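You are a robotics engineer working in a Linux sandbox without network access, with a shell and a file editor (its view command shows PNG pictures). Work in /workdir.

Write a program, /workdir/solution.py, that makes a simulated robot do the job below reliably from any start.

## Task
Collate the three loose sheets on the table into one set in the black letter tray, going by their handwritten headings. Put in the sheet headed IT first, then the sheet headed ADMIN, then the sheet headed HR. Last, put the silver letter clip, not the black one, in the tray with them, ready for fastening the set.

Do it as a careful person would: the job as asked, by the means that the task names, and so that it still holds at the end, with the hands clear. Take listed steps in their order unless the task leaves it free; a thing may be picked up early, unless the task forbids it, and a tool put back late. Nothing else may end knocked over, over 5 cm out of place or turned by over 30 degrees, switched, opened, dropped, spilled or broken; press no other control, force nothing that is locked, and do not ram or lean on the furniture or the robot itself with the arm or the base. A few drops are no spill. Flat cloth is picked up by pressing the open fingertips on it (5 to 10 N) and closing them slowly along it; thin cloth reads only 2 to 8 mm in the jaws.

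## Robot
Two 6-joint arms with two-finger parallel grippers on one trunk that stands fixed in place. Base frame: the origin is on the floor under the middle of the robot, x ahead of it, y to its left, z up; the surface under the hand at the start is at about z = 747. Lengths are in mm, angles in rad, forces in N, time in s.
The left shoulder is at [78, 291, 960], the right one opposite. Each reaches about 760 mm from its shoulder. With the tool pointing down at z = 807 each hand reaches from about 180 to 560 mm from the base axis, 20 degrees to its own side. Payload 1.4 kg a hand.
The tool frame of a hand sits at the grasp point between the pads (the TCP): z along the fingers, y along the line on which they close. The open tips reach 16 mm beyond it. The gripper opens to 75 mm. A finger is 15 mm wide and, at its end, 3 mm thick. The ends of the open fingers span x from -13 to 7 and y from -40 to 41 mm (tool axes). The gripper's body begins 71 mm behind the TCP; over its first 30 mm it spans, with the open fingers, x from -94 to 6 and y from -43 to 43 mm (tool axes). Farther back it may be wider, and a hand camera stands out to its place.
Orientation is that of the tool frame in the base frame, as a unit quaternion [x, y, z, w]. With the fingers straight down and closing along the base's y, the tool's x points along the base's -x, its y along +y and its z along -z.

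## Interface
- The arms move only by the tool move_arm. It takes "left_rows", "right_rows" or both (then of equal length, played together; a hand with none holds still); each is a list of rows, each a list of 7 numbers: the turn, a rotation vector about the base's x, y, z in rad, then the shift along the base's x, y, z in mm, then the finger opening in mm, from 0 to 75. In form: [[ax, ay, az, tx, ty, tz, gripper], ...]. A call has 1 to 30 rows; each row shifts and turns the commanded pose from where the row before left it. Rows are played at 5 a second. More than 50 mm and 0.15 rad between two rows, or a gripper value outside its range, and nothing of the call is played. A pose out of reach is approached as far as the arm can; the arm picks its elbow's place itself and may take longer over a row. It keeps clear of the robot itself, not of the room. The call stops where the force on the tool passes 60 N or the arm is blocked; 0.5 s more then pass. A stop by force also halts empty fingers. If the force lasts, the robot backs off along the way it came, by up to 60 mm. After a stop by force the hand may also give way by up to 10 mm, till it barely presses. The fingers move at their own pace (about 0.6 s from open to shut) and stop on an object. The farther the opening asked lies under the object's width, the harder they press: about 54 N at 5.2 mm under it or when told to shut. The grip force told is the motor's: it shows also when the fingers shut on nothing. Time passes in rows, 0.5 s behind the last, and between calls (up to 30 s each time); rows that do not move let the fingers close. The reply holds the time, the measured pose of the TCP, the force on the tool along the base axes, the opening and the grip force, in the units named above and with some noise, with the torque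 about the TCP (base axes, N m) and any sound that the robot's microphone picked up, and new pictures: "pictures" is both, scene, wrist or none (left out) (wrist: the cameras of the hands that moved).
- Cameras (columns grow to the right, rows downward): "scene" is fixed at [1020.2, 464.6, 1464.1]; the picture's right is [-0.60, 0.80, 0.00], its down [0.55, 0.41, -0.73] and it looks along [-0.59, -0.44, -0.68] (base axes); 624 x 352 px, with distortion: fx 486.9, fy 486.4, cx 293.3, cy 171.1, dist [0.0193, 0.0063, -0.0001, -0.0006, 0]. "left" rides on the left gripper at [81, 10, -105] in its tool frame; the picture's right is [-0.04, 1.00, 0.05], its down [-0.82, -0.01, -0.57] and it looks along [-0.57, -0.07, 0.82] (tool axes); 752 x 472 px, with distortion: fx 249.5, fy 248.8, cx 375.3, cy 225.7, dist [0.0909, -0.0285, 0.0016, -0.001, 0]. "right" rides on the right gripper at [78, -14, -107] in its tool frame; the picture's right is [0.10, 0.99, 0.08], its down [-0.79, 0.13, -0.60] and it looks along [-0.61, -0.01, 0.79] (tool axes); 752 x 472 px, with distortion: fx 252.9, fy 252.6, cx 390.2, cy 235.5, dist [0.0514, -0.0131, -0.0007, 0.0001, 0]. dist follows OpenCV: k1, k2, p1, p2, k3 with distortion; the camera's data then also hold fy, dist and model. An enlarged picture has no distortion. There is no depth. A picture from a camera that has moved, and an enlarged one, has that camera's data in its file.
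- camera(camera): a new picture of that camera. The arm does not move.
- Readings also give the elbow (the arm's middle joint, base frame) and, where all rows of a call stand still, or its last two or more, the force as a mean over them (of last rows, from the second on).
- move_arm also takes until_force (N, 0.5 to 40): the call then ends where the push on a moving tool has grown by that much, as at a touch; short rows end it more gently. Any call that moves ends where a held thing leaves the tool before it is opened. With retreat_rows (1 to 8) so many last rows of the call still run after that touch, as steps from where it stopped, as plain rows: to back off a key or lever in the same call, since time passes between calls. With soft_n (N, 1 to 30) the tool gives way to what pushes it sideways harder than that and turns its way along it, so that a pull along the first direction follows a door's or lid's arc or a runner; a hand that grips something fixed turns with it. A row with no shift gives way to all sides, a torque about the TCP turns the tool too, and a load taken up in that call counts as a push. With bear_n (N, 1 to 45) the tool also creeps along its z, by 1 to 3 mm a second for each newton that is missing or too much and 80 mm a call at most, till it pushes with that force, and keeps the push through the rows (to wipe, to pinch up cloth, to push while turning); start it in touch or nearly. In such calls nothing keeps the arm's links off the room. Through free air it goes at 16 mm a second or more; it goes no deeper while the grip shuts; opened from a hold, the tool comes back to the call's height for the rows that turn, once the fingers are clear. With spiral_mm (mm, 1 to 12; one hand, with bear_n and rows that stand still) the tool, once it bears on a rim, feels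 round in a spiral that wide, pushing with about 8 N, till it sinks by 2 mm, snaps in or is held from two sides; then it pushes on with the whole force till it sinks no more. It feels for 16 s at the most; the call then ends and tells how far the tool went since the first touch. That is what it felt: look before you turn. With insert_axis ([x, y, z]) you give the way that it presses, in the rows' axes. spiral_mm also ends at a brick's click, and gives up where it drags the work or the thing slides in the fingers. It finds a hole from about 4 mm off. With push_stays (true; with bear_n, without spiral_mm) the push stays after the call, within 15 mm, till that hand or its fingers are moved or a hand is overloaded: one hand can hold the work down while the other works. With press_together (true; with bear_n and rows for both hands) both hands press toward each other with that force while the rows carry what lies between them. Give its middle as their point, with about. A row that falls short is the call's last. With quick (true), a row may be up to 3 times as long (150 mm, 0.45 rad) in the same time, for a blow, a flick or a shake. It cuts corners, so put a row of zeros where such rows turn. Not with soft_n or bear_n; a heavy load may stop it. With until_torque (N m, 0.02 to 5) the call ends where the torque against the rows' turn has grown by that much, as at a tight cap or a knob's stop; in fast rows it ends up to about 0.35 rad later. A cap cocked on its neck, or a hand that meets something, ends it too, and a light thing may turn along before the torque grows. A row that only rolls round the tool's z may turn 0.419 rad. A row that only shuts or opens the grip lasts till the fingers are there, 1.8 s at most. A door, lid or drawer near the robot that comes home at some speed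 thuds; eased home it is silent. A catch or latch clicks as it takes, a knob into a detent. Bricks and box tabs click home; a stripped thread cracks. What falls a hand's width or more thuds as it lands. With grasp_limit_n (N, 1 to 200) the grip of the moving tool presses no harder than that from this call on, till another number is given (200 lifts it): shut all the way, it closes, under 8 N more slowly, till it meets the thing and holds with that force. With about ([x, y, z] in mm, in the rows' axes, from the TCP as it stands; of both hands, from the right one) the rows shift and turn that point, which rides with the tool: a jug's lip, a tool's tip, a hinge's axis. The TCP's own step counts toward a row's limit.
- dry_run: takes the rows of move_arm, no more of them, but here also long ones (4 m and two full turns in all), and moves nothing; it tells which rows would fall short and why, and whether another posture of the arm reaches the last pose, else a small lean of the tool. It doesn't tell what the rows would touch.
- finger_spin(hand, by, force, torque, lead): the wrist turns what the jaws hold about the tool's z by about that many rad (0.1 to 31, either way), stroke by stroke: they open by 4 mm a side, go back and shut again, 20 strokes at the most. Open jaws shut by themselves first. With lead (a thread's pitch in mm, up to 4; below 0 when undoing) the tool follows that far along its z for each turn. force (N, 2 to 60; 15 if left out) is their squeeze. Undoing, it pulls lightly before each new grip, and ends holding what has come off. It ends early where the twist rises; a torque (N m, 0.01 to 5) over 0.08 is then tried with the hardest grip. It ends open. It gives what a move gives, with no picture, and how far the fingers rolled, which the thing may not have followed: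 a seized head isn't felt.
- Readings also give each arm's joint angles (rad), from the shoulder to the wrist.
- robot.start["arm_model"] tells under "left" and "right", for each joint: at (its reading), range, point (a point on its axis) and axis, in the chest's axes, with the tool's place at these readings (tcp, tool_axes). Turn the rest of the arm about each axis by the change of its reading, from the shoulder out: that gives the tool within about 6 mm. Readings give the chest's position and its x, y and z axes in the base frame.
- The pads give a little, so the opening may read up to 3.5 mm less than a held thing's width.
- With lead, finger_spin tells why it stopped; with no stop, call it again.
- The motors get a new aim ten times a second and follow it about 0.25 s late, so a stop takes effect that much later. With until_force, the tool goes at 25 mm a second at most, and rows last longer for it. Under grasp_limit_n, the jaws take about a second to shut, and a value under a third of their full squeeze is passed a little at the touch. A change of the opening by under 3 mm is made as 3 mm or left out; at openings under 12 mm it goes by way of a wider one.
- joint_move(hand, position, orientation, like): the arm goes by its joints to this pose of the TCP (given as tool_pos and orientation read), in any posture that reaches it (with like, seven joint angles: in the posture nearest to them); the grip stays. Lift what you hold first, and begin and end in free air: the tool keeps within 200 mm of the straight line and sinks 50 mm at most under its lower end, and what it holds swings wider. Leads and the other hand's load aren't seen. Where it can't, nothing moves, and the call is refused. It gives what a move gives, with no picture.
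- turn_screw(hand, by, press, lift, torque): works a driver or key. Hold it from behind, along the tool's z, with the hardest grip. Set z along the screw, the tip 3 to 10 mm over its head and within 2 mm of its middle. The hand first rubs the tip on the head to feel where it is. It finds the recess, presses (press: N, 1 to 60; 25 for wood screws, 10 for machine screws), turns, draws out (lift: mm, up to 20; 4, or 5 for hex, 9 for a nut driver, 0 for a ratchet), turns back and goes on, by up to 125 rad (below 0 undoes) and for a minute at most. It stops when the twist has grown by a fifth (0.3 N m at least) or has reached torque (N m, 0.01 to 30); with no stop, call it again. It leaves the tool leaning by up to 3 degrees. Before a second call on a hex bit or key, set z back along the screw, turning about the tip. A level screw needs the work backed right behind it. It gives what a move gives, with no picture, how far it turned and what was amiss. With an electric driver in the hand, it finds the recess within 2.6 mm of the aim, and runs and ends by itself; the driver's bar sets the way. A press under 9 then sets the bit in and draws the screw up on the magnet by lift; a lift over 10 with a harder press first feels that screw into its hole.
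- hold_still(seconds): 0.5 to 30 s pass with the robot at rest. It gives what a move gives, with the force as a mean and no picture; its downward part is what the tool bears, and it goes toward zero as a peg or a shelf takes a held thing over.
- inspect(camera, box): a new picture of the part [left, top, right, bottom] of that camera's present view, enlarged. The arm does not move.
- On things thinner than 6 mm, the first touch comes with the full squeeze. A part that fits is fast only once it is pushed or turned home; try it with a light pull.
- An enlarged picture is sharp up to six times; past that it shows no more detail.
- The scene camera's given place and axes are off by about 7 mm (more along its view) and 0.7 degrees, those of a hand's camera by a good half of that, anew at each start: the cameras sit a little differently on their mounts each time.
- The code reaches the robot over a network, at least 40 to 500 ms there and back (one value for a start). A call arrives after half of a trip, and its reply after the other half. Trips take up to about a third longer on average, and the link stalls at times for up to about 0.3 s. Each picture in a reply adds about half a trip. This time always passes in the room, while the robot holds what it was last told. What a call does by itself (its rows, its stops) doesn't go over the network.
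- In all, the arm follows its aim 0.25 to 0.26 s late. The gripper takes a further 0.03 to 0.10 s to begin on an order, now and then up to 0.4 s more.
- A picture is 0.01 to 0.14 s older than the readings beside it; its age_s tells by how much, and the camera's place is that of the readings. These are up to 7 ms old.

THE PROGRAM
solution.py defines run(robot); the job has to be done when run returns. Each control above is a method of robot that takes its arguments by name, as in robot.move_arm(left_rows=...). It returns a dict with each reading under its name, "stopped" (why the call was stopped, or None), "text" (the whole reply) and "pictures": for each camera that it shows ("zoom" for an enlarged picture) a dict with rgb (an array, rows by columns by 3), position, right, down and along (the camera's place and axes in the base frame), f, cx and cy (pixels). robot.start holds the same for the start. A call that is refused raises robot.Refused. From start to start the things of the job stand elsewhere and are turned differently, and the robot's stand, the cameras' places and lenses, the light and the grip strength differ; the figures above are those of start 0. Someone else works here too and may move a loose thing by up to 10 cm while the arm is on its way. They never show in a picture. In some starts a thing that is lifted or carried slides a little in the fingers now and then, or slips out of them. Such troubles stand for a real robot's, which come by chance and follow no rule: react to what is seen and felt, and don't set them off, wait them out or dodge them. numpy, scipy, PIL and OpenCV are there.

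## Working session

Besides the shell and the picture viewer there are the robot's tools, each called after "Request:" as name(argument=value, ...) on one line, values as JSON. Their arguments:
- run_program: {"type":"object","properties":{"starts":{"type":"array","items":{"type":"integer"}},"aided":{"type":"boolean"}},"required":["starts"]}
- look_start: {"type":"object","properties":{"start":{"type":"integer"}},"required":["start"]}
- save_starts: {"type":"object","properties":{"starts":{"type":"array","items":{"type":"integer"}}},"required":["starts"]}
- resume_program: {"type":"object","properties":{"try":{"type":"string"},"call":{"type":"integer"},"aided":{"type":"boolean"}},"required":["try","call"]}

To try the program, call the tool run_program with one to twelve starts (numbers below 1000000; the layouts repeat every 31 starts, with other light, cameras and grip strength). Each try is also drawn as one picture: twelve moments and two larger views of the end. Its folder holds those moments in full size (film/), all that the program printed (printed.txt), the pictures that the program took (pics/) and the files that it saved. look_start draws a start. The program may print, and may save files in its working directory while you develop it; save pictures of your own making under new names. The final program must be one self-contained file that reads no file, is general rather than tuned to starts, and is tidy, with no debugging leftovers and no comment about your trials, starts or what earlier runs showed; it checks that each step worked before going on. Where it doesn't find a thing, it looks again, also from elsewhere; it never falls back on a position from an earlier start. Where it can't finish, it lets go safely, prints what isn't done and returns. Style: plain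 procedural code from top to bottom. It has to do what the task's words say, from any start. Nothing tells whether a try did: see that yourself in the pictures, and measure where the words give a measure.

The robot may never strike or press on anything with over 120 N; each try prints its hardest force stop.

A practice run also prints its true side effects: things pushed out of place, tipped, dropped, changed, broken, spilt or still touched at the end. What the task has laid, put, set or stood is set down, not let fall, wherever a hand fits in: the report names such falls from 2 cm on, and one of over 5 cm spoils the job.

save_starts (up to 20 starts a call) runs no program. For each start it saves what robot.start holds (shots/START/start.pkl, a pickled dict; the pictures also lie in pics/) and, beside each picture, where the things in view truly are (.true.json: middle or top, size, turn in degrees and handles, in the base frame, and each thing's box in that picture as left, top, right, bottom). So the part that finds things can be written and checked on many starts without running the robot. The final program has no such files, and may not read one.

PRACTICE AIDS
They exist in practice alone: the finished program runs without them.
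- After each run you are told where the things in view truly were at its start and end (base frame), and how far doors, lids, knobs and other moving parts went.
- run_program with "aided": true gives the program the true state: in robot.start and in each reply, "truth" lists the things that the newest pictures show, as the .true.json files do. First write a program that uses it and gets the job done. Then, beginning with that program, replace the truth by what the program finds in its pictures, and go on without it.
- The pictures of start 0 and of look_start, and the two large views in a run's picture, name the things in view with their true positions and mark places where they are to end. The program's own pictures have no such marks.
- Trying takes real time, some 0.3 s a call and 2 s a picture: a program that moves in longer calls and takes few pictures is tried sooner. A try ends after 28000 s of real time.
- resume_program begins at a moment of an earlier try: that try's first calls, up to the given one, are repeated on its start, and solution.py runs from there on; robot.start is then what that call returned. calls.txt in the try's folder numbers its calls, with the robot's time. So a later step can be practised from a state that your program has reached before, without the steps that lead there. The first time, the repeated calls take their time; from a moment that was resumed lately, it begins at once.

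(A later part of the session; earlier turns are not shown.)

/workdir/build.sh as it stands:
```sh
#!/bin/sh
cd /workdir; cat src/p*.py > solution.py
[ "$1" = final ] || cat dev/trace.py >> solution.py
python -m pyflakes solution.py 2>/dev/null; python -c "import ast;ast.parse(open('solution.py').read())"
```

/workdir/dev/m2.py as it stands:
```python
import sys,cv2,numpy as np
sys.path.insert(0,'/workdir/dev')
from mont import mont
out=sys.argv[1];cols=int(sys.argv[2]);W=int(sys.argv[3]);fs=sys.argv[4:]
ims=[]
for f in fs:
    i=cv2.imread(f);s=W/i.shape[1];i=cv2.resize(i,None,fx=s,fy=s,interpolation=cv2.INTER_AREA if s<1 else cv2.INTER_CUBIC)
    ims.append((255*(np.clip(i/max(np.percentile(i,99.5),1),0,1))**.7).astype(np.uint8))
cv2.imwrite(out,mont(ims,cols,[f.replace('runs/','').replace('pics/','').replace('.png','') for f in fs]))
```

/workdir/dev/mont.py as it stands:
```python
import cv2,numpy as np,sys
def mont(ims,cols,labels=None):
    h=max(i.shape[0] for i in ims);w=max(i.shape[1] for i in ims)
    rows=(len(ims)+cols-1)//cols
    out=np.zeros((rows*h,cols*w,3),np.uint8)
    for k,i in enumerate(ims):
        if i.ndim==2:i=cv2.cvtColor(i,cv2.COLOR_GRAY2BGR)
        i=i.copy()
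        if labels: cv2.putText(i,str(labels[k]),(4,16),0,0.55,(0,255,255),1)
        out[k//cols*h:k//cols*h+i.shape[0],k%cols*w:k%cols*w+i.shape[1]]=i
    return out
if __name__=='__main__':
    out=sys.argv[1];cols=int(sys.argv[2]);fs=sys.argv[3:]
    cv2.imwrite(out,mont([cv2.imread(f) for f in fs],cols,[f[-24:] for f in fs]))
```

```bash
cd /workdir && export OMP_NUM_THREADS=1 && python dev/t_edge.py 048; grep -c Setback runs/048_*/log.txt; grep -h Setback runs/048_*/log.txt; grep -c "put_tray_back done" runs/048_*/log.txt; ./build.sh final && cp solution.py bak/final_c.py && cp -r src bak/src_048 && wc -l solution.py && grep -n -i -E "truth|open\(|pickle|debug|trace" solution.py; awk 'length>125' solution.py | wc -l
```

```text
048_start1023 1 over 70 sheeterr 0 inset 22 h 15 rel [-111, 40] [-152, 66] end [[-143, 104, 6], [-144, -106, 6]]
048_start1023 2 over 66 sheeterr 2 inset 24 h 12 rel [-112, 41] [-154, 67] end [[-154, 102, 25], [-153, -106, 11]]
048_start128 1 over 71 sheeterr 2 inset 25 h 9 rel [-107, 34] [-146, 66] end [[-156, 100, 6], [-154, -109, 4]]
048_start128 2 over 64 sheeterr 2 inset 26 h 8 rel [-111, 34] [-149, 65] end [[-140, 104, 6], [-142, -107, 7]]
048_start150 1 over 71 sheeterr -6 inset 15 h 13 rel [-115, 39] [-153, 70] end [[-151, 99, 6], [-154, -110, 6]]
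048_start150 2 over 59 sheeterr -2 inset 19 h 13 rel [-115, 40] [-155, 68] end [[-145, 101, 6], [-145, -109, 7]]
048_start354 1 over 75 sheeterr 5 inset 25 h 10 rel [-113, 40] [-153, 66] end [[-145, 102, 6], [-148, -107, 5]]
048_start354 2 over 69 sheeterr 2 inset 26 h 10 rel [-113, 39] [-153, 65] end [[-144, 101, 6], [-144, -108, 6]]
048_start355 1 over 73 sheeterr -17 inset 5 h 8 rel [-119, 36] [-156, 68] end [[-128, 112, 7], [-136, -98, 7]]
048_start355 2 over 61 sheeterr -9 inset 16 h 6 rel [-116, 35] [-154, 68] end [[-128, 112, 7], [-132, -99, 9]]
048_start367 1 over 70 sheeterr 13 inset 36 h 11 rel [-111, 39] [-149, 67] end [[-162, 104, 6], [-163, -106, 4]]
048_start367 2 over 59 sheeterr 0 inset 23 h 12 rel [-107, 39] [-146, 66] end [[-137, 104, 6], [-137, -106, 7]]
runs/048_start1023/log.txt:1
runs/048_start128/log.txt:0
runs/048_start150/log.txt:0
runs/048_start354/log.txt:0
runs/048_start355/log.txt:0
runs/048_start367/log.txt:0
Setback: the clip is no longer where it was seen
runs/048_start1023/log.txt:0
runs/048_start128/log.txt:0
runs/048_start150/log.txt:0
runs/048_start354/log.txt:0
runs/048_start355/log.txt:0
runs/048_start367/log.txt:0
1186 solution.py
0
```

View /workdir/runs/048_start128/film.png

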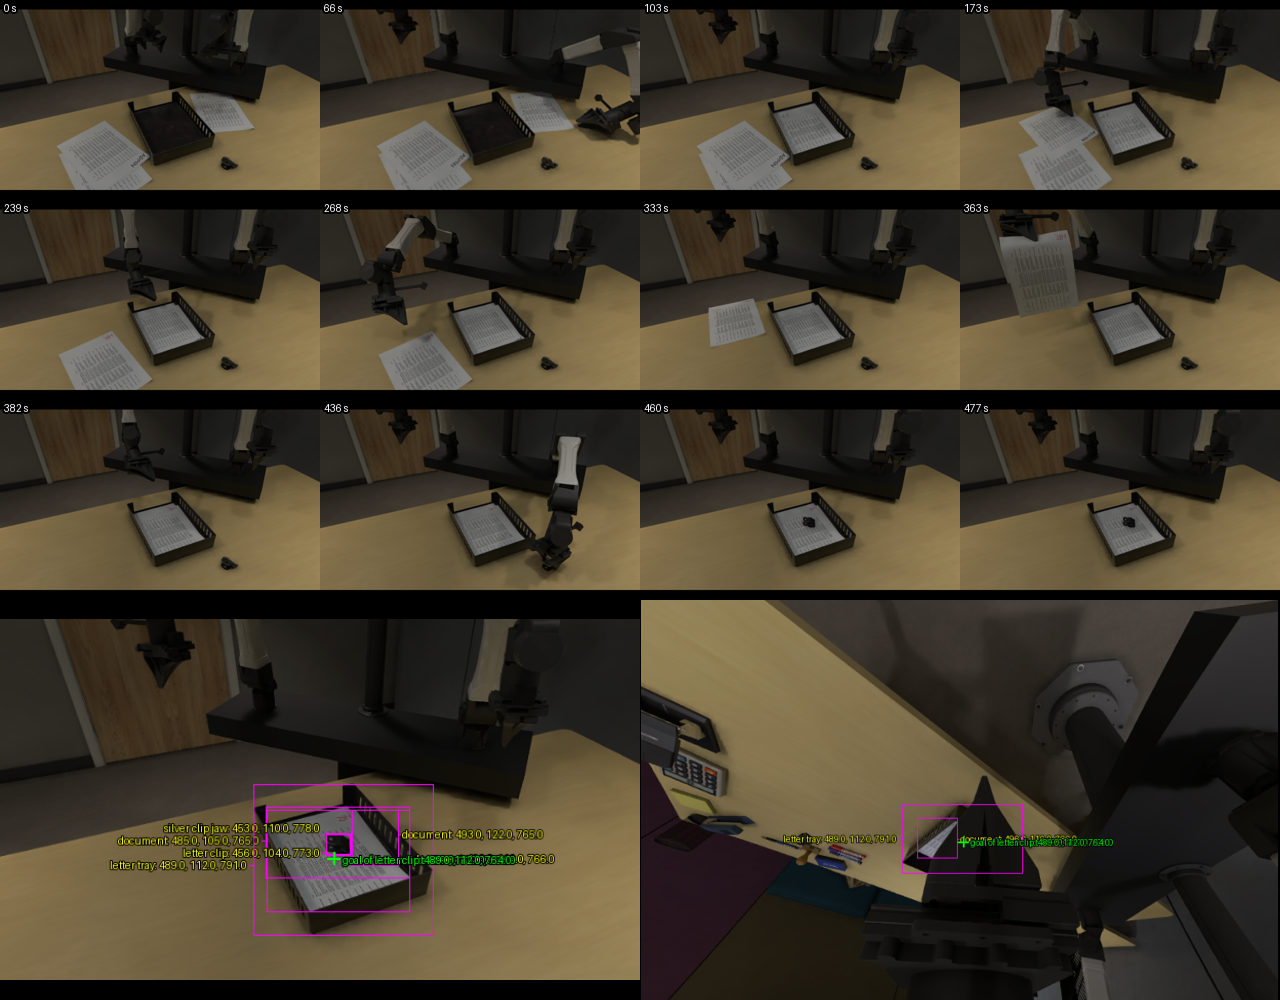

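Request:
run_program(starts=[1028,1029,1030,1031,1032,1033,1034,1035,1036,1037,1038,1039])

```text
start 1028: the program ran to its end; ended at 484 s after 262 calls; force stops 0; side effects: none; picture: runs/049_start1028/film.png
truly, at the start (base frame, mm): document middle [269.0, 263.0, 754.0], its own corners [[88.0, 278.0, 755.0], [195.0, 97.0, 756.0], [451.0, 248.0, 754.0], [344.0, 429.0, 760.0]], 100% lying open; tray top [486.0, 99.0, 758.0], turned -44.0 degrees; document middle [695.0, -72.0, 754.0], its own corners [[542.0, -170.0, 755.0], [737.0, -249.0, 754.0], [848.0, 27.0, 754.0], [653.0, 105.0, 758.0]], 100% lying open; document middle [750.0, -29.0, 754.0], its own corners [[586.0, -106.0, 754.0], [768.0, -210.0, 755.0], [915.0, 48.0, 757.0], [732.0, 152.0, 757.0]], 100% lying open; letter clip middle [493.0, 405.0, 761.0], turned 136.0 degrees; silver clip jaw middle [498.0, 410.0, 766.0], turned to -0.0 degrees (shut 0.0, open 30.0); letter tray middle [486.0, 99.0, 787.0], turned -44.0 degrees
truly, at the end (base frame, mm): document middle [491.0, 86.0, 758.0], its own corners [[315.0, 42.0, 759.0], [475.0, -95.0, 759.0], [668.0, 131.0, 758.0], [507.0, 266.0, 767.0]], 100% lying open; tray top [487.0, 98.0, 758.0], turned -43.0 degrees; document middle [506.0, 98.0, 759.0], its own corners [[326.0, 68.0, 759.0], [474.0, -81.0, 759.0], [685.0, 128.0, 759.0], [537.0, 277.0, 766.0]], 100% lying open; document middle [496.0, 100.0, 760.0], its own corners [[318.0, 65.0, 760.0], [470.0, -80.0, 761.0], [674.0, 136.0, 762.0], [522.0, 279.0, 771.0]], 100% lying open; letter clip middle [446.0, 89.0, 766.0], turned 88.0 degrees; silver clip jaw middle [453.0, 88.0, 771.0], turned to -0.0 degrees (shut 0.0, open 30.0); letter tray middle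 [487.0, 98.0, 787.0], turned -43.0 degrees
truly, parts that move: silver clip jaw turns from 0 (shut) to 30 (open) degrees: -0 at the start, -0 to -0 on the way, -0 at the end; punch lever turns from 0 (shut) to 30 (open) degrees: -0 at the start, -0 to -0 on the way, -0 at the end; clear key slides from 0 (shut) to 2 (open) mm: -0 at the start, -0 to -0 on the way, -0 at the end; one key slides from 0 (shut) to 2 (open) mm: -0 at the start, -0 to -0 on the way, -0 at the end; zero key slides from 0 (shut) to 2 (open) mm: -0 at the start, -0 to -0 on the way, -0 at the end; four key slides from 0 (shut) to 2 (open) mm: -0 at the start, -0 to -0 on the way, -0 at the end
In the tray: the sheet headed IT.
In the tray: the sheet headed ADMIN.
In the tray: the sheet headed HR.
In the tray: the silver clip.

start 1029: the program ran to its end; ended at 513 s after 260 calls; force stops 0; side effects: none; picture: runs/049_start1029/film.png
truly, at the start (base frame, mm): document middle [279.0, 277.0, 756.0], its own corners [[97.0, 282.0, 757.0], [213.0, 107.0, 758.0], [461.0, 271.0, 756.0], [345.0, 446.0, 761.0]], 100% lying open; tray top [504.0, 124.0, 759.0], turned -41.0 degrees; document middle [722.0, -37.0, 756.0], its own corners [[575.0, -144.0, 757.0], [774.0, -211.0, 756.0], [868.0, 70.0, 756.0], [669.0, 137.0, 760.0]], 100% lying open; document middle [775.0, 10.0, 756.0], its own corners [[614.0, -76.0, 756.0], [802.0, -170.0, 757.0], [935.0, 96.0, 759.0], [747.0, 190.0, 759.0]], 100% lying open; letter clip middle [471.0, 417.0, 763.0], turned 67.0 degrees; silver clip jaw middle [477.0, 414.0, 768.0], turned to -0.0 degrees (shut 0.0, open 30.0); letter tray middle [504.0, 124.0, 787.0], turned -41.0 degrees
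truly, at the end (base frame, mm): document middle [491.0, 119.0, 760.0], its own corners [[314.0, 74.0, 761.0], [474.0, -62.0, 760.0], [667.0, 164.0, 759.0], [507.0, 300.0, 763.0]], 100% lying open; tray top [504.0, 123.0, 759.0], turned -40.0 degrees; document middle [502.0, 117.0, 760.0], its own corners [[325.0, 74.0, 762.0], [483.0, -64.0, 760.0], [679.0, 159.0, 760.0], [521.0, 298.0, 762.0]], 100% lying open; document middle [504.0, 128.0, 761.0], its own corners [[327.0, 86.0, 762.0], [484.0, -53.0, 762.0], [681.0, 169.0, 763.0], [525.0, 308.0, 766.0]], 100% lying open; letter clip middle [458.0, 101.0, 768.0], turned 24.0 degrees; letter tray middle [504.0, 123.0, 787.0], turned -40.0 degrees; silver clip jaw middle [461.0, 95.0, 773.0], turned to -0.0 degrees (shut 0.0, open 30.0)
truly, parts that move: silver clip jaw turns from 0 (shut) to 30 (open) degrees: -0 at the start, -0 to -0 on the way, -0 at the end; punch lever turns from 0 (shut) to 30 (open) degrees: -0 at the start, -0 to -0 on the way, -0 at the end
In the tray: the sheet headed IT.
In the tray: the sheet headed ADMIN.
In the tray: the sheet headed HR.
In the tray: the silver clip.

start 1030: the program ran to its end; ended at 583 s after 352 calls; force stops 0; side effects: none; picture: runs/049_start1030/film.png
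truly, at the start (base frame, mm): document middle [289.0, 273.0, 755.0], its own corners [[108.0, 287.0, 757.0], [216.0, 107.0, 757.0], [471.0, 259.0, 755.0], [363.0, 439.0, 761.0]], 100% lying open; tray top [506.0, 110.0, 759.0], turned -43.0 degrees; document middle [716.0, -60.0, 756.0], its own corners [[565.0, -161.0, 756.0], [761.0, -236.0, 755.0], [867.0, 41.0, 756.0], [671.0, 116.0, 761.0]], 100% lying open; document middle [772.0, -16.0, 755.0], its own corners [[608.0, -95.0, 755.0], [791.0, -197.0, 757.0], [936.0, 62.0, 758.0], [753.0, 164.0, 759.0]], 100% lying open; letter clip middle [499.0, 402.0, 763.0], turned 132.0 degrees; silver clip jaw middle [504.0, 407.0, 768.0], turned to -0.0 degrees (shut 0.0, open 30.0); letter tray middle [506.0, 110.0, 788.0], turned -43.0 degrees
truly, at the end (base frame, mm): document middle [521.0, 97.0, 759.0], its own corners [[343.0, 60.0, 760.0], [496.0, -84.0, 760.0], [699.0, 134.0, 759.0], [545.0, 276.0, 768.0]], 100% lying open; tray top [510.0, 107.0, 759.0], turned -43.0 degrees; document middle [514.0, 98.0, 760.0], its own corners [[336.0, 65.0, 761.0], [486.0, -81.0, 759.0], [693.0, 131.0, 759.0], [543.0, 277.0, 769.0]], 100% lying open; document middle [523.0, 108.0, 761.0], its own corners [[344.0, 73.0, 761.0], [496.0, -71.0, 762.0], [701.0, 144.0, 762.0], [549.0, 287.0, 773.0]], 100% lying open; letter clip middle [468.0, 105.0, 768.0], turned -19.0 degrees; silver clip jaw middle [466.0, 98.0, 773.0], turned to -0.0 degrees (shut 0.0, open 30.0); letter tray middle [510.0, 107.0, 788.0], turned -43.0 degrees
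truly, parts that move: silver clip jaw turns from 0 (shut) to 30 (open) degrees: -0 at the start, -0 to -0 on the way, -0 at the end; punch lever turns from 0 (shut) to 30 (open) degrees: -0 at the start, -0 to -0 on the way, -0 at the end
In the tray: the sheet headed IT.
In the tray: the sheet headed ADMIN.
In the tray: the sheet headed HR.
Setback: the clip does not lie in the tray
Setback: the clip is no longer where it was seen
In the tray: the silver clip.

start 1031: the program ran to its end; ended at 538 s after 295 calls; force stops 0; side effects: none; picture: runs/049_start1031/film.png
truly, at the start (base frame, mm): document middle [315.0, 246.0, 755.0], its own corners [[138.0, 286.0, 756.0], [218.0, 92.0, 756.0], [492.0, 206.0, 759.0], [412.0, 399.0, 760.0]], 100% lying open; tray top [507.0, 54.0, 758.0], turned -51.0 degrees; document middle [689.0, -140.0, 755.0], its own corners [[523.0, -215.0, 755.0], [704.0, -321.0, 754.0], [854.0, -65.0, 755.0], [674.0, 39.0, 768.0]], 100% lying open; document middle [752.0, -109.0, 754.0], its own corners [[578.0, -163.0, 754.0], [745.0, -290.0, 756.0], [925.0, -55.0, 757.0], [759.0, 73.0, 758.0]], 100% lying open; letter clip middle [523.0, 433.0, 762.0], turned 131.0 degrees; letter tray middle [507.0, 54.0, 788.0], turned -51.0 degrees; silver clip jaw middle [529.0, 437.0, 767.0], turned to -0.0 degrees (shut 0.0, open 30.0)
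truly, at the end (base frame, mm): document middle [506.0, 62.0, 758.0], its own corners [[325.0, 50.0, 760.0], [457.0, -113.0, 761.0], [688.0, 74.0, 758.0], [555.0, 237.0, 764.0]], 100% lying open; tray top [507.0, 54.0, 758.0], turned -51.0 degrees; document middle [518.0, 47.0, 759.0], its own corners [[337.0, 39.0, 761.0], [465.0, -127.0, 762.0], [700.0, 55.0, 758.0], [571.0, 221.0, 762.0]], 100% lying open; document middle [526.0, 57.0, 760.0], its own corners [[344.0, 49.0, 762.0], [472.0, -117.0, 765.0], [708.0, 64.0, 761.0], [580.0, 230.0, 765.0]], 100% lying open; letter clip middle [470.0, 58.0, 767.0], turned 99.0 degrees; silver clip jaw middle [477.0, 59.0, 772.0], turned to -0.0 degrees (shut 0.0, open 30.0)
truly, parts that move: silver clip jaw turns from 0 (shut) to 30 (open) degrees: -0 at the start, -0 to -0 on the way, -0 at the end; punch lever turns from 0 (shut) to 30 (open) degrees: -0 at the start, -0 to -0 on the way, -0 at the end; clear key slides from 0 (shut) to 2 (open) mm: -0 at the start, -0 to -0 on the way, -0 at the end; one key slides from 0 (shut) to 2 (open) mm: -0 at the start, -0 to -0 on the way, -0 at the end; zero key slides from 0 (shut) to 2 (open) mm: -0 at the start, -0 to -0 on the way, -0 at the end; four key slides from 0 (shut) to 2 (open) mm: -0 at the start, -0 to -0 on the way, -0 at the end
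In the tray: the sheet headed IT.
In the tray: the sheet headed ADMIN.
In the tray: the sheet headed HR.
Setback: the clip is no longer where it was seen
In the tray: the silver clip.

start 1032: the program ran to its end; ended at 572 s after 275 calls; force stops 0; side effects: none; picture: runs/049_start1032/film.png
truly, at the start (base frame, mm): document middle [274.0, 261.0, 755.0], its own corners [[93.0, 270.0, 756.0], [206.0, 93.0, 757.0], [456.0, 253.0, 760.0], [343.0, 429.0, 761.0]], 100% lying open; tray top [494.0, 106.0, 759.0], turned -41.0 degrees; document middle [710.0, -56.0, 755.0], its own corners [[563.0, -163.0, 756.0], [762.0, -230.0, 755.0], [857.0, 51.0, 755.0], [658.0, 118.0, 761.0]], 100% lying open; document middle [764.0, -11.0, 755.0], its own corners [[603.0, -95.0, 755.0], [789.0, -191.0, 756.0], [925.0, 73.0, 758.0], [739.0, 169.0, 758.0]], 100% lying open; letter clip middle [401.0, 473.0, 762.0], turned 163.0 degrees; silver clip jaw middle [403.0, 480.0, 767.0], turned to -0.0 degrees (shut 0.0, open 30.0); letter tray middle [494.0, 106.0, 790.0], turned -41.0 degrees
truly, at the end (base frame, mm): document middle [521.0, 115.0, 759.0], its own corners [[343.0, 75.0, 759.0], [499.0, -66.0, 760.0], [698.0, 155.0, 759.0], [542.0, 295.0, 759.0]], 100% lying open; tray top [497.0, 95.0, 759.0], turned -41.0 degrees; document middle [501.0, 103.0, 760.0], its own corners [[323.0, 66.0, 760.0], [476.0, -78.0, 759.0], [679.0, 139.0, 760.0], [526.0, 283.0, 762.0]], 100% lying open; document middle [503.0, 104.0, 760.0], its own corners [[325.0, 67.0, 761.0], [478.0, -76.0, 762.0], [681.0, 140.0, 762.0], [528.0, 283.0, 765.0]], 100% lying open; letter clip middle [456.0, 84.0, 768.0], turned 87.0 degrees; silver clip jaw middle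 [463.0, 84.0, 773.0], turned to -0.0 degrees (shut 0.0, open 30.0); letter tray middle [497.0, 95.0, 790.0], turned -41.0 degrees
truly, parts that move: silver clip jaw turns from 0 (shut) to 30 (open) degrees: -0 at the start, -0 to -0 on the way, -0 at the end; punch lever turns from 0 (shut) to 30 (open) degrees: -0 at the start, -0 to -0 on the way, -0 at the end; one key slides from 0 (shut) to 2 (open) mm: -0 at the start, -0 to -0 on the way, -0 at the end
Setback: the clip is no longer where it was seen
In the tray: the sheet headed IT.
In the tray: the sheet headed ADMIN.
In the tray: the sheet headed HR.
In the tray: the silver clip.

start 1033: the program ran to its end; ended at 456 s after 265 calls; force stops 0; side effects: none; picture: runs/049_start1033/film.png
truly, at the start (base frame, mm): document middle [340.0, 202.0, 753.0], its own corners [[163.0, 243.0, 754.0], [243.0, 49.0, 755.0], [518.0, 161.0, 752.0], [438.0, 355.0, 758.0]], 100% lying open; tray top [531.0, 8.0, 756.0], turned -52.0 degrees; document middle [713.0, -189.0, 753.0], its own corners [[549.0, -267.0, 754.0], [732.0, -370.0, 752.0], [877.0, -111.0, 753.0], [694.0, -8.0, 757.0]], 100% lying open; document middle [774.0, -156.0, 753.0], its own corners [[600.0, -209.0, 752.0], [766.0, -338.0, 754.0], [948.0, -104.0, 755.0], [783.0, 25.0, 756.0]], 100% lying open; letter clip middle [537.0, 319.0, 760.0], turned -75.0 degrees; letter tray middle [531.0, 8.0, 785.0], turned -52.0 degrees; silver clip jaw middle [530.0, 317.0, 765.0], turned to -0.0 degrees (shut 0.0, open 30.0)
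truly, at the end (base frame, mm): document middle [539.0, 3.0, 757.0], its own corners [[357.0, -5.0, 758.0], [486.0, -171.0, 759.0], [720.0, 11.0, 756.0], [592.0, 177.0, 758.0]], 100% lying open; tray top [539.0, 12.0, 756.0], turned -50.0 degrees; document middle [537.0, -11.0, 758.0], its own corners [[355.0, -25.0, 759.0], [490.0, -186.0, 766.0], [718.0, 3.0, 757.0], [584.0, 165.0, 758.0]], 100% lying open; document middle [527.0, 17.0, 758.0], its own corners [[346.0, 1.0, 760.0], [482.0, -159.0, 767.0], [708.0, 32.0, 760.0], [572.0, 192.0, 764.0]], 100% lying open; letter clip middle [499.0, 13.0, 765.0], turned -112.0 degrees
truly, parts that move: silver clip jaw turns from 0 (shut) to 30 (open) degrees: -0 at the start, -0 to -0 on the way, -0 at the end; punch lever turns from 0 (shut) to 30 (open) degrees: -0 at the start, -0 to -0 on the way, -0 at the end; clear key slides from 0 (shut) to 2 (open) mm: -0 at the start, -0 to -0 on the way, -0 at the end; one key slides from 0 (shut) to 2 (open) mm: -0 at the start, -0 to -0 on the way, -0 at the end; zero key slides from 0 (shut) to 2 (open) mm: -0 at the start, -0 to -0 on the way, -0 at the end
In the tray: the sheet headed IT.
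In the tray: the sheet headed ADMIN.
In the tray: the sheet headed HR.
In the tray: the silver clip.

start 1034: the program ran to its end; ended at 505 s after 287 calls; force stops 0; side effects: none; picture: runs/049_start1034/film.png
truly, at the start (base frame, mm): document middle [254.0, 261.0, 749.0], its own corners [[73.0, 265.0, 751.0], [190.0, 91.0, 751.0], [436.0, 257.0, 749.0], [319.0, 431.0, 755.0]], 100% lying open; tray top [480.0, 110.0, 753.0], turned -40.0 degrees; document middle [704.0, -54.0, 750.0], its own corners [[554.0, -156.0, 750.0], [750.0, -229.0, 749.0], [854.0, 49.0, 750.0], [657.0, 122.0, 749.0]], 100% lying open; document middle [752.0, -2.0, 749.0], its own corners [[593.0, -89.0, 749.0], [781.0, -181.0, 751.0], [912.0, 85.0, 752.0], [723.0, 178.0, 753.0]], 100% lying open; letter clip middle [396.0, 489.0, 757.0], turned 59.0 degrees; silver clip jaw middle [402.0, 486.0, 762.0], turned to -0.0 degrees (shut 0.0, open 30.0); letter tray middle [480.0, 110.0, 779.0], turned -40.0 degrees
truly, at the end (base frame, mm): document middle [477.0, 115.0, 753.0], its own corners [[302.0, 68.0, 754.0], [463.0, -66.0, 753.0], [653.0, 161.0, 753.0], [492.0, 296.0, 756.0]], 100% lying open; tray top [482.0, 112.0, 753.0], turned -40.0 degrees; document middle [487.0, 116.0, 753.0], its own corners [[311.0, 69.0, 755.0], [472.0, -66.0, 753.0], [662.0, 162.0, 753.0], [501.0, 297.0, 755.0]], 100% lying open; document middle [490.0, 113.0, 754.0], its own corners [[314.0, 66.0, 755.0], [476.0, -68.0, 756.0], [665.0, 160.0, 759.0], [504.0, 294.0, 758.0]], 100% lying open; letter clip middle [439.0, 105.0, 761.0], turned 2.0 degrees; silver clip jaw middle [440.0, 98.0, 766.0], turned to -0.0 degrees (shut 0.0, open 30.0); letter tray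 middle [482.0, 112.0, 779.0], turned -40.0 degrees
truly, parts that move: silver clip jaw turns from 0 (shut) to 30 (open) degrees: -0 at the start, -0 to -0 on the way, -0 at the end; punch lever turns from 0 (shut) to 30 (open) degrees: -0 at the start, -0 to -0 on the way, -0 at the end; one key slides from 0 (shut) to 2 (open) mm: -0 at the start, -0 to -0 on the way, -0 at the end
In the tray: the sheet headed IT.
In the tray: the sheet headed ADMIN.
In the tray: the sheet headed HR.
In the tray: the silver clip.

start 1035: the program ran to its end; ended at 475 s after 255 calls; force stops 0; side effects: none; picture: runs/049_start1035/film.png
truly, at the start (base frame, mm): document middle [256.0, 269.0, 754.0], its own corners [[75.0, 288.0, 755.0], [178.0, 105.0, 756.0], [437.0, 250.0, 759.0], [334.0, 433.0, 760.0]], 100% lying open; tray top [464.0, 99.0, 758.0], turned -45.0 degrees; document middle [671.0, -75.0, 754.0], its own corners [[519.0, -174.0, 755.0], [714.0, -251.0, 754.0], [823.0, 25.0, 754.0], [628.0, 102.0, 760.0]], 100% lying open; document middle [726.0, -34.0, 754.0], its own corners [[560.0, -108.0, 754.0], [741.0, -215.0, 755.0], [892.0, 41.0, 757.0], [712.0, 147.0, 757.0]], 100% lying open; letter clip middle [442.0, 461.0, 761.0], turned 106.0 degrees; letter tray middle [464.0, 99.0, 789.0], turned -45.0 degrees; silver clip jaw middle [449.0, 463.0, 766.0], turned to -0.0 degrees (shut 0.0, open 30.0)
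truly, at the end (base frame, mm): document middle [460.0, 87.0, 758.0], its own corners [[282.0, 47.0, 760.0], [439.0, -94.0, 758.0], [637.0, 128.0, 758.0], [481.0, 266.0, 770.0]], 100% lying open; tray top [478.0, 83.0, 758.0], turned -41.0 degrees; document middle [484.0, 81.0, 759.0], its own corners [[307.0, 43.0, 760.0], [461.0, -99.0, 758.0], [662.0, 119.0, 758.0], [507.0, 261.0, 765.0]], 100% lying open; document middle [482.0, 87.0, 759.0], its own corners [[305.0, 46.0, 760.0], [462.0, -94.0, 761.0], [659.0, 127.0, 761.0], [503.0, 267.0, 769.0]], 100% lying open; letter clip middle [440.0, 80.0, 767.0], turned 48.0 degrees; silver clip jaw middle [446.0, 75.0, 772.0], turned to -0.0 degrees (shut 0.0, open 30.0); letter tray middle [478.0, 83.0, 789.0], turned -41.0 degrees
truly, parts that move: silver clip jaw turns from 0 (shut) to 30 (open) degrees: -0 at the start, -0 to 0.7 on the way, -0 at the end; punch lever turns from 0 (shut) to 30 (open) degrees: -0 at the start, -0 to -0 on the way, -0 at the end; clear key slides from 0 (shut) to 2 (open) mm: -0 at the start, -0 to -0 on the way, -0 at the end; one key slides from 0 (shut) to 2 (open) mm: -0 at the start, -0 to -0 on the way, -0 at the end; zero key slides from 0 (shut) to 2 (open) mm: -0 at the start, -0 to -0 on the way, -0 at the end
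In the tray: the sheet headed IT.
In the tray: the sheet headed ADMIN.
In the tray: the sheet headed HR.
In the tray: the silver clip.

start 1036: the program ran to its end; ended at 511 s after 263 calls; force stops 0; side effects: none; picture: runs/049_start1036/film.png
truly, at the start (base frame, mm): document middle [290.0, 302.0, 754.0], its own corners [[109.0, 319.0, 756.0], [213.0, 137.0, 756.0], [471.0, 284.0, 754.0], [367.0, 466.0, 760.0]], 100% lying open; tray top [504.0, 134.0, 758.0], turned -44.0 degrees; document middle [711.0, -40.0, 755.0], its own corners [[557.0, -137.0, 755.0], [751.0, -218.0, 754.0], [866.0, 56.0, 755.0], [672.0, 137.0, 754.0]], 100% lying open; document middle [767.0, 3.0, 754.0], its own corners [[602.0, -72.0, 754.0], [783.0, -178.0, 756.0], [933.0, 79.0, 757.0], [752.0, 184.0, 758.0]], 100% lying open; letter clip middle [536.0, 541.0, 762.0], turned 164.0 degrees; letter tray middle [504.0, 134.0, 784.0], turned -44.0 degrees; silver clip jaw middle [538.0, 548.0, 767.0], turned to -0.0 degrees (shut 0.0, open 30.0)
truly, at the end (base frame, mm): document middle [503.0, 141.0, 758.0], its own corners [[324.0, 107.0, 759.0], [475.0, -39.0, 758.0], [682.0, 174.0, 758.0], [531.0, 320.0, 762.0]], 100% lying open; tray top [504.0, 134.0, 758.0], turned -44.0 degrees; document middle [505.0, 129.0, 758.0], its own corners [[325.0, 99.0, 759.0], [473.0, -50.0, 758.0], [684.0, 159.0, 758.0], [536.0, 308.0, 760.0]], 100% lying open; document middle [504.0, 140.0, 759.0], its own corners [[325.0, 108.0, 760.0], [475.0, -39.0, 760.0], [683.0, 172.0, 761.0], [534.0, 319.0, 764.0]], 100% lying open; letter clip middle [469.0, 125.0, 766.0], turned 118.0 degrees; silver clip jaw middle [476.0, 128.0, 771.0], turned to -0.0 degrees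 (shut 0.0, open 30.0); letter tray middle [504.0, 134.0, 784.0], turned -44.0 degrees
truly, parts that move: silver clip jaw turns from 0 (shut) to 30 (open) degrees: -0 at the start, -0 to -0 on the way, -0 at the end; punch lever turns from 0 (shut) to 30 (open) degrees: -0 at the start, -0 to -0 on the way, -0 at the end; clear key slides from 0 (shut) to 2 (open) mm: -0 at the start, -0 to -0 on the way, -0 at the end; one key slides from 0 (shut) to 2 (open) mm: -0 at the start, -0 to -0 on the way, -0 at the end
In the tray: the sheet headed IT.
In the tray: the sheet headed ADMIN.
In the tray: the sheet headed HR.
In the tray: the silver clip.

start 1037: the program ran to its end; ended at 477 s after 262 calls; force stops 0; side effects: none; picture: runs/049_start1037/film.png
truly, at the start (base frame, mm): document middle [297.0, 263.0, 754.0], its own corners [[117.0, 291.0, 755.0], [210.0, 103.0, 756.0], [476.0, 236.0, 758.0], [383.0, 423.0, 759.0]], 100% lying open; tray top [501.0, 84.0, 758.0], turned -48.0 degrees; document middle [693.0, -101.0, 754.0], its own corners [[531.0, -186.0, 755.0], [718.0, -281.0, 753.0], [854.0, -17.0, 754.0], [667.0, 77.0, 767.0]], 100% lying open; document middle [756.0, -62.0, 754.0], its own corners [[587.0, -128.0, 754.0], [761.0, -244.0, 755.0], [926.0, 3.0, 757.0], [751.0, 119.0, 757.0]], 100% lying open; letter clip middle [549.0, 386.0, 761.0], turned -179.0 degrees; letter tray middle [501.0, 84.0, 788.0], turned -48.0 degrees; silver clip jaw middle [549.0, 393.0, 766.0], turned to -0.0 degrees (shut 0.0, open 30.0)
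truly, at the end (base frame, mm): document middle [500.0, 77.0, 758.0], its own corners [[320.0, 51.0, 759.0], [464.0, -101.0, 760.0], [680.0, 102.0, 758.0], [536.0, 255.0, 760.0]], 100% lying open; tray top [501.0, 84.0, 758.0], turned -48.0 degrees; document middle [524.0, 91.0, 758.0], its own corners [[343.0, 69.0, 759.0], [484.0, -86.0, 759.0], [704.0, 113.0, 758.0], [563.0, 269.0, 759.0]], 100% lying open; document middle [511.0, 80.0, 759.0], its own corners [[330.0, 57.0, 759.0], [472.0, -98.0, 763.0], [691.0, 102.0, 761.0], [550.0, 257.0, 762.0]], 100% lying open; letter clip middle [460.0, 77.0, 766.0], turned 143.0 degrees; silver clip jaw middle [465.0, 82.0, 771.0], turned to -0.0 degrees (shut 0.0, open 30.0); letter tray middle [501.0, 84.0, 788.0], turned -48.0 degrees
truly, parts that move: silver clip jaw turns from 0 (shut) to 30 (open) degrees: -0 at the start, -0 to -0 on the way, -0 at the end; punch lever turns from 0 (shut) to 30 (open) degrees: -0 at the start, -0 to -0 on the way, -0 at the end; clear key slides from 0 (shut) to 2 (open) mm: -0 at the start, -0 to -0 on the way, -0 at the end; one key slides from 0 (shut) to 2 (open) mm: -0 at the start, -0 to -0 on the way, -0 at the end; four key slides from 0 (shut) to 2 (open) mm: -0 at the start, -0 to -0 on the way, -0 at the end
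In the tray: the sheet headed IT.
In the tray: the sheet headed ADMIN.
In the tray: the sheet headed HR.
In the tray: the silver clip.

start 1038: the program ran to its end; ended at 597 s after 373 calls; force stops 0; side effects: letter clip was let fall 5 cm into its place; picture: runs/049_start1038/film.png
truly, at the start (base frame, mm): document middle [287.0, 274.0, 741.0], its own corners [[105.0, 281.0, 742.0], [219.0, 105.0, 742.0], [468.0, 267.0, 745.0], [354.0, 443.0, 746.0]], 100% lying open; tray top [509.0, 122.0, 744.0], turned -41.0 degrees; document middle [728.0, -41.0, 741.0], its own corners [[582.0, -148.0, 742.0], [781.0, -215.0, 740.0], [875.0, 67.0, 741.0], [676.0, 133.0, 746.0]], 100% lying open; document middle [780.0, 9.0, 740.0], its own corners [[620.0, -77.0, 740.0], [808.0, -171.0, 742.0], [940.0, 95.0, 743.0], [753.0, 188.0, 744.0]], 100% lying open; letter clip middle [554.0, 477.0, 748.0], turned 35.0 degrees; letter tray middle [509.0, 122.0, 774.0], turned -41.0 degrees; silver clip jaw middle [558.0, 471.0, 753.0], turned to -0.0 degrees (shut 0.0, open 30.0)
truly, at the end (base frame, mm): document middle [516.0, 111.0, 745.0], its own corners [[338.0, 75.0, 746.0], [492.0, -69.0, 745.0], [694.0, 149.0, 746.0], [542.0, 291.0, 746.0]], 100% lying open; tray top [504.0, 110.0, 744.0], turned -44.0 degrees; document middle [525.0, 120.0, 746.0], its own corners [[346.0, 89.0, 746.0], [495.0, -59.0, 745.0], [704.0, 151.0, 746.0], [555.0, 299.0, 751.0]], 100% lying open; document middle [523.0, 118.0, 747.0], its own corners [[344.0, 85.0, 746.0], [494.0, -62.0, 748.0], [701.0, 150.0, 750.0], [551.0, 297.0, 756.0]], 100% lying open; letter clip middle [503.0, 512.0, 765.0], turned -15.0 degrees; silver clip jaw middle [504.0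, 517.0, 772.0], turned to -0.0 degrees (shut 0.0, open 30.0); letter tray middle [504.0, 110.0, 774.0], turned -44.0 degrees
truly, parts that move: silver clip jaw turns from 0 (shut) to 30 (open) degrees: -0 at the start, -0 to -0 on the way, -0 at the end; punch lever turns from 0 (shut) to 30 (open) degrees: -0 at the start, -0 to -0 on the way, -0 at the end
In the tray: the sheet headed IT.
In the tray: the sheet headed ADMIN.
In the tray: the sheet headed HR.
Setback: the clip is not in the fingers
Setback: the left arm was stopped: stopped in row 5 (left hand): the held thing left the tool; the commanded pose is now the measured one
Setback: the silver clip is not to be seen
Setback: the silver clip is not to be seen
Not done, not in the tray: the silver clip.

start 1039: the program ran to its end; ended at 498 s after 266 calls; force stops 0; side effects: none; picture: runs/049_start1039/film.png
truly, at the start (base frame, mm): document middle [261.0, 286.0, 751.0], its own corners [[79.0, 284.0, 752.0], [201.0, 114.0, 753.0], [442.0, 287.0, 750.0], [320.0, 457.0, 756.0]], 100% lying open; tray top [491.0, 141.0, 754.0], turned -38.0 degrees; document middle [715.0, -11.0, 751.0], its own corners [[572.0, -124.0, 752.0], [773.0, -183.0, 750.0], [858.0, 102.0, 751.0], [656.0, 161.0, 754.0]], 100% lying open; document middle [766.0, 38.0, 751.0], its own corners [[609.0, -54.0, 750.0], [800.0, -140.0, 752.0], [923.0, 130.0, 753.0], [732.0, 217.0, 754.0]], 100% lying open; letter clip middle [435.0, 444.0, 758.0], turned 71.0 degrees; letter tray middle [491.0, 141.0, 782.0], turned -38.0 degrees; silver clip jaw middle [442.0, 442.0, 763.0], turned to -0.0 degrees (shut 0.0, open 30.0)
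truly, at the end (base frame, mm): document middle [476.0, 139.0, 754.0], its own corners [[301.0, 87.0, 756.0], [467.0, -42.0, 756.0], [650.0, 191.0, 754.0], [485.0, 321.0, 761.0]], 100% lying open; tray top [491.0, 141.0, 754.0], turned -38.0 degrees; document middle [496.0, 143.0, 755.0], its own corners [[320.0, 96.0, 756.0], [482.0, -38.0, 756.0], [672.0, 190.0, 754.0], [511.0, 324.0, 757.0]], 100% lying open; document middle [476.0, 122.0, 757.0], its own corners [[304.0, 85.0, 780.0], [455.0, -56.0, 777.0], [653.0, 162.0, 758.0], [497.0, 302.0, 759.0]], 100% lying open; letter clip middle [435.0, 132.0, 763.0], turned 25.0 degrees; silver clip jaw middle [438.0, 125.0, 768.0], turned to -0.0 degrees (shut 0.0, open 30.0); letter tray middle [491.0, 141.0, 782.0], turned -38.0 degrees
truly, parts that move: silver clip jaw turns from 0 (shut) to 30 (open) degrees: -0 at the start, -0 to -0 on the way, -0 at the end; punch lever turns from 0 (shut) to 30 (open) degrees: -0 at the start, -0 to -0 on the way, -0 at the end; clear key slides from 0 (shut) to 2 (open) mm: -0 at the start, -0 to -0 on the way, -0 at the end
In the tray: the sheet headed IT.
In the tray: the sheet headed ADMIN.
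In the tray: the sheet headed HR.
In the tray: the silver clip.
```

```bash
cd /workdir; ls runs/049_start1038/pics | tail -60 | grep png | tr '\n' ' '; echo; tail -130 runs/049_start1038/calls.txt | cut -c1-150 | awk 'NR%1==0' | head -5; cat dev/t_replay.py | head -40
```

```text
270_left.png 272_left.png 277_left.png 284_left.png 318_scene.png 319_left.png 321_left.png 323_left.png 346_scene.png 348_scene.png 349_left.png 351_left.png 353_left.png 355_left.png 377_scene.png 378_left.png 380_scene.png 381_left.png 383_scene.png 384_left.png 386_scene.png 387_left.png 392_scene.png 393_left.png 395_scene.png 396_left.png 398_scene.png 399_left.png 401_scene.png 402_left.png 
244 438.8 s move_arm
245 439.6 s move_arm
246 440.4 s move_arm
247 441.1 s move_arm
248 441.2 s camera
import sys,json,cv2,numpy as np
sys.path.insert(0,'/workdir'); import solution as S
np.set_printoptions(precision=1,suppress=True,linewidth=200)
def load(run,name,err=np.zeros(6)):
    p={k:(np.array(v) if isinstance(v,list) else v) for k,v in json.load(open(f'runs/{run}/pics/{name}.json')).items()}
    p['rgb']=cv2.imread(f'runs/{run}/pics/{name}.png')[...,::-1].copy(); cam=name.split('_')[1]
    tcp=p['position']+(0 if cam=='scene' else 132*p['along'])
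    return dict(S.make_view(p,tcp,err),camera=cam)
if __name__=='__main__':
    run=sys.argv[1]; ns=list(map(int,sys.argv[3:]))
    w=S.read_world([load(run,'%03d_scene'%ns[0]),load(run,'%03d_left'%(ns[0]+1)),load(run,sys.argv[2])])
    print([ (t['kind'],t['pose']) for t in S.landmarks(w)])
    hand=dict(error=np.zeros(6))
    for n in ns:
        sc,v=load(run,'%03d_scene'%n,w['scene_error']),load(run,'%03d_left'%(n+1),hand['error'])
        S.aim_view(v,S.landmarks(w)); S.fit_hand(hand,w,[sc,v],[])
        print(n,np.degrees(v['error'][:3]),v['error'][3:],[round(S.shown([v],t),2) for t in S.landmarks(w)])
        for src in (sc,v):
            for c in S.find_clips(src,w,S.SHOULDER['left']+[400,0],370):
                k=S.fit_clip(v,c['pose'],[25,25,0,np.pi,0])
                print('   ',src['camera'],c['pose'][:2],'%.2f %.2f'%(c['fit'],c['shine']),'->',k['pose'][:2],round(np.degrees(k['pose'][3])),'%.2f %.2f'%(k['fit'],k['shine']),'g%.2f'%S.flatten(v,S.ground_of(v,w),k['pose'],(20,20),2,10).mean())
```

View /workdir/runs/049_start1038/film.png

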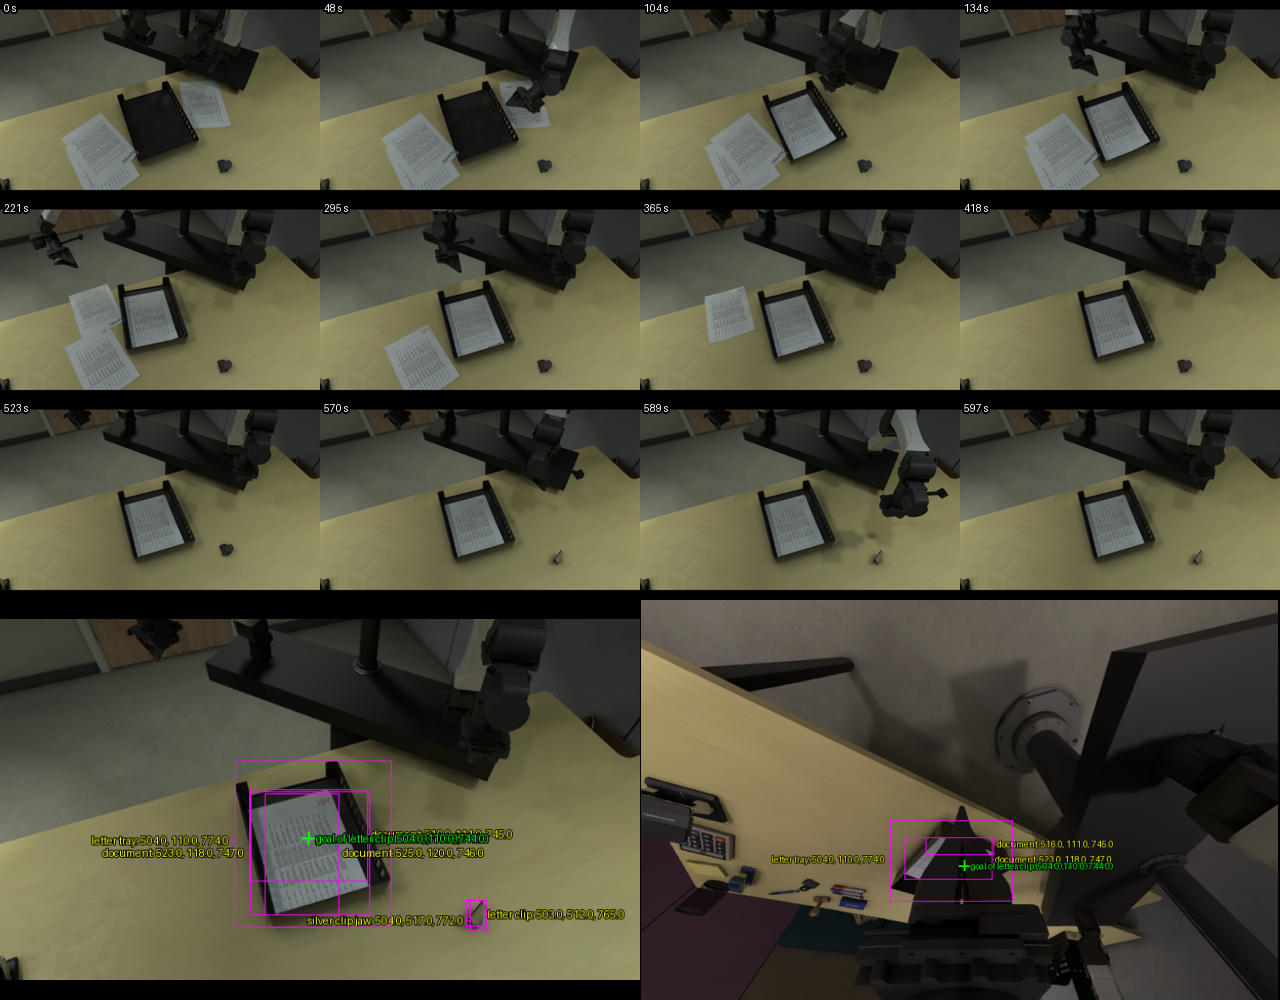

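```bash
cd /workdir && ls runs/049_start1038/pics/*.png | xargs -n1 basename | tail -40 | tr '\n' ' '; P=runs/049_start1038/pics; python dev/m2.py v/a.png 3 560 $P/270_left.png $P/272_left.png $P/277_left.png $P/284_left.png $P/321_left.png $P/323_left.png $P/351_left.png $P/353_left.png $P/355_left.png $P/378_left.png $P/384_left.png $P/387_left.png; grep -v move_arm runs/049_start1038/calls.txt | tail -45 | tr '\n' ';'
```

```text
218_right.png 237_scene.png 238_right.png 240_scene.png 241_right.png 252_scene.png 263_scene.png 264_right.png 267_scene.png 268_left.png 270_left.png 272_left.png 277_left.png 284_left.png 318_scene.png 319_left.png 321_left.png 323_left.png 346_scene.png 348_scene.png 349_left.png 351_left.png 353_left.png 355_left.png 377_scene.png 378_left.png 380_scene.png 381_left.png 383_scene.png 384_left.png 386_scene.png 387_left.png 392_scene.png 393_left.png 395_scene.png 396_left.png 398_scene.png 399_left.png 401_scene.png 402_left.png 164 299.3 s camera;165 299.5 s camera;187 329.8 s camera;188 331.1 s camera;190 340.5 s camera;191 340.7 s camera;209 364.7 s camera;210 365.9 s camera;212 374.6 s camera;213 374.7 s camera;224 394.0 s camera;234 417.9 s camera;235 418.0 s camera;238 422.5 s camera;239 422.7 s camera;241 431.2 s camera;243 434.3 s camera;248 441.2 s camera;254 448.8 s camera;287 485.4 s camera;288 485.5 s camera;290 492.9 s camera;292 497.5 s camera;314 523.3 s camera;316 524.2 s camera;317 524.4 s camera;319 531.2 s camera;321 536.7 s camera;323 540.9 s camera;344 565.7 s camera;345 566.1 s camera;347 570.4 s camera;348 570.6 s camera;350 572.7 s camera;351 572.9 s camera;353 576.8 s camera;354 576.9 s camera;359 581.6 s camera;360 581.8 s camera;362 586.1 s camera;363 586.3 s camera;365 588.8 s camera;366 588.9 s camera;368 592.7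 s camera;369 592.8 s camera;
```

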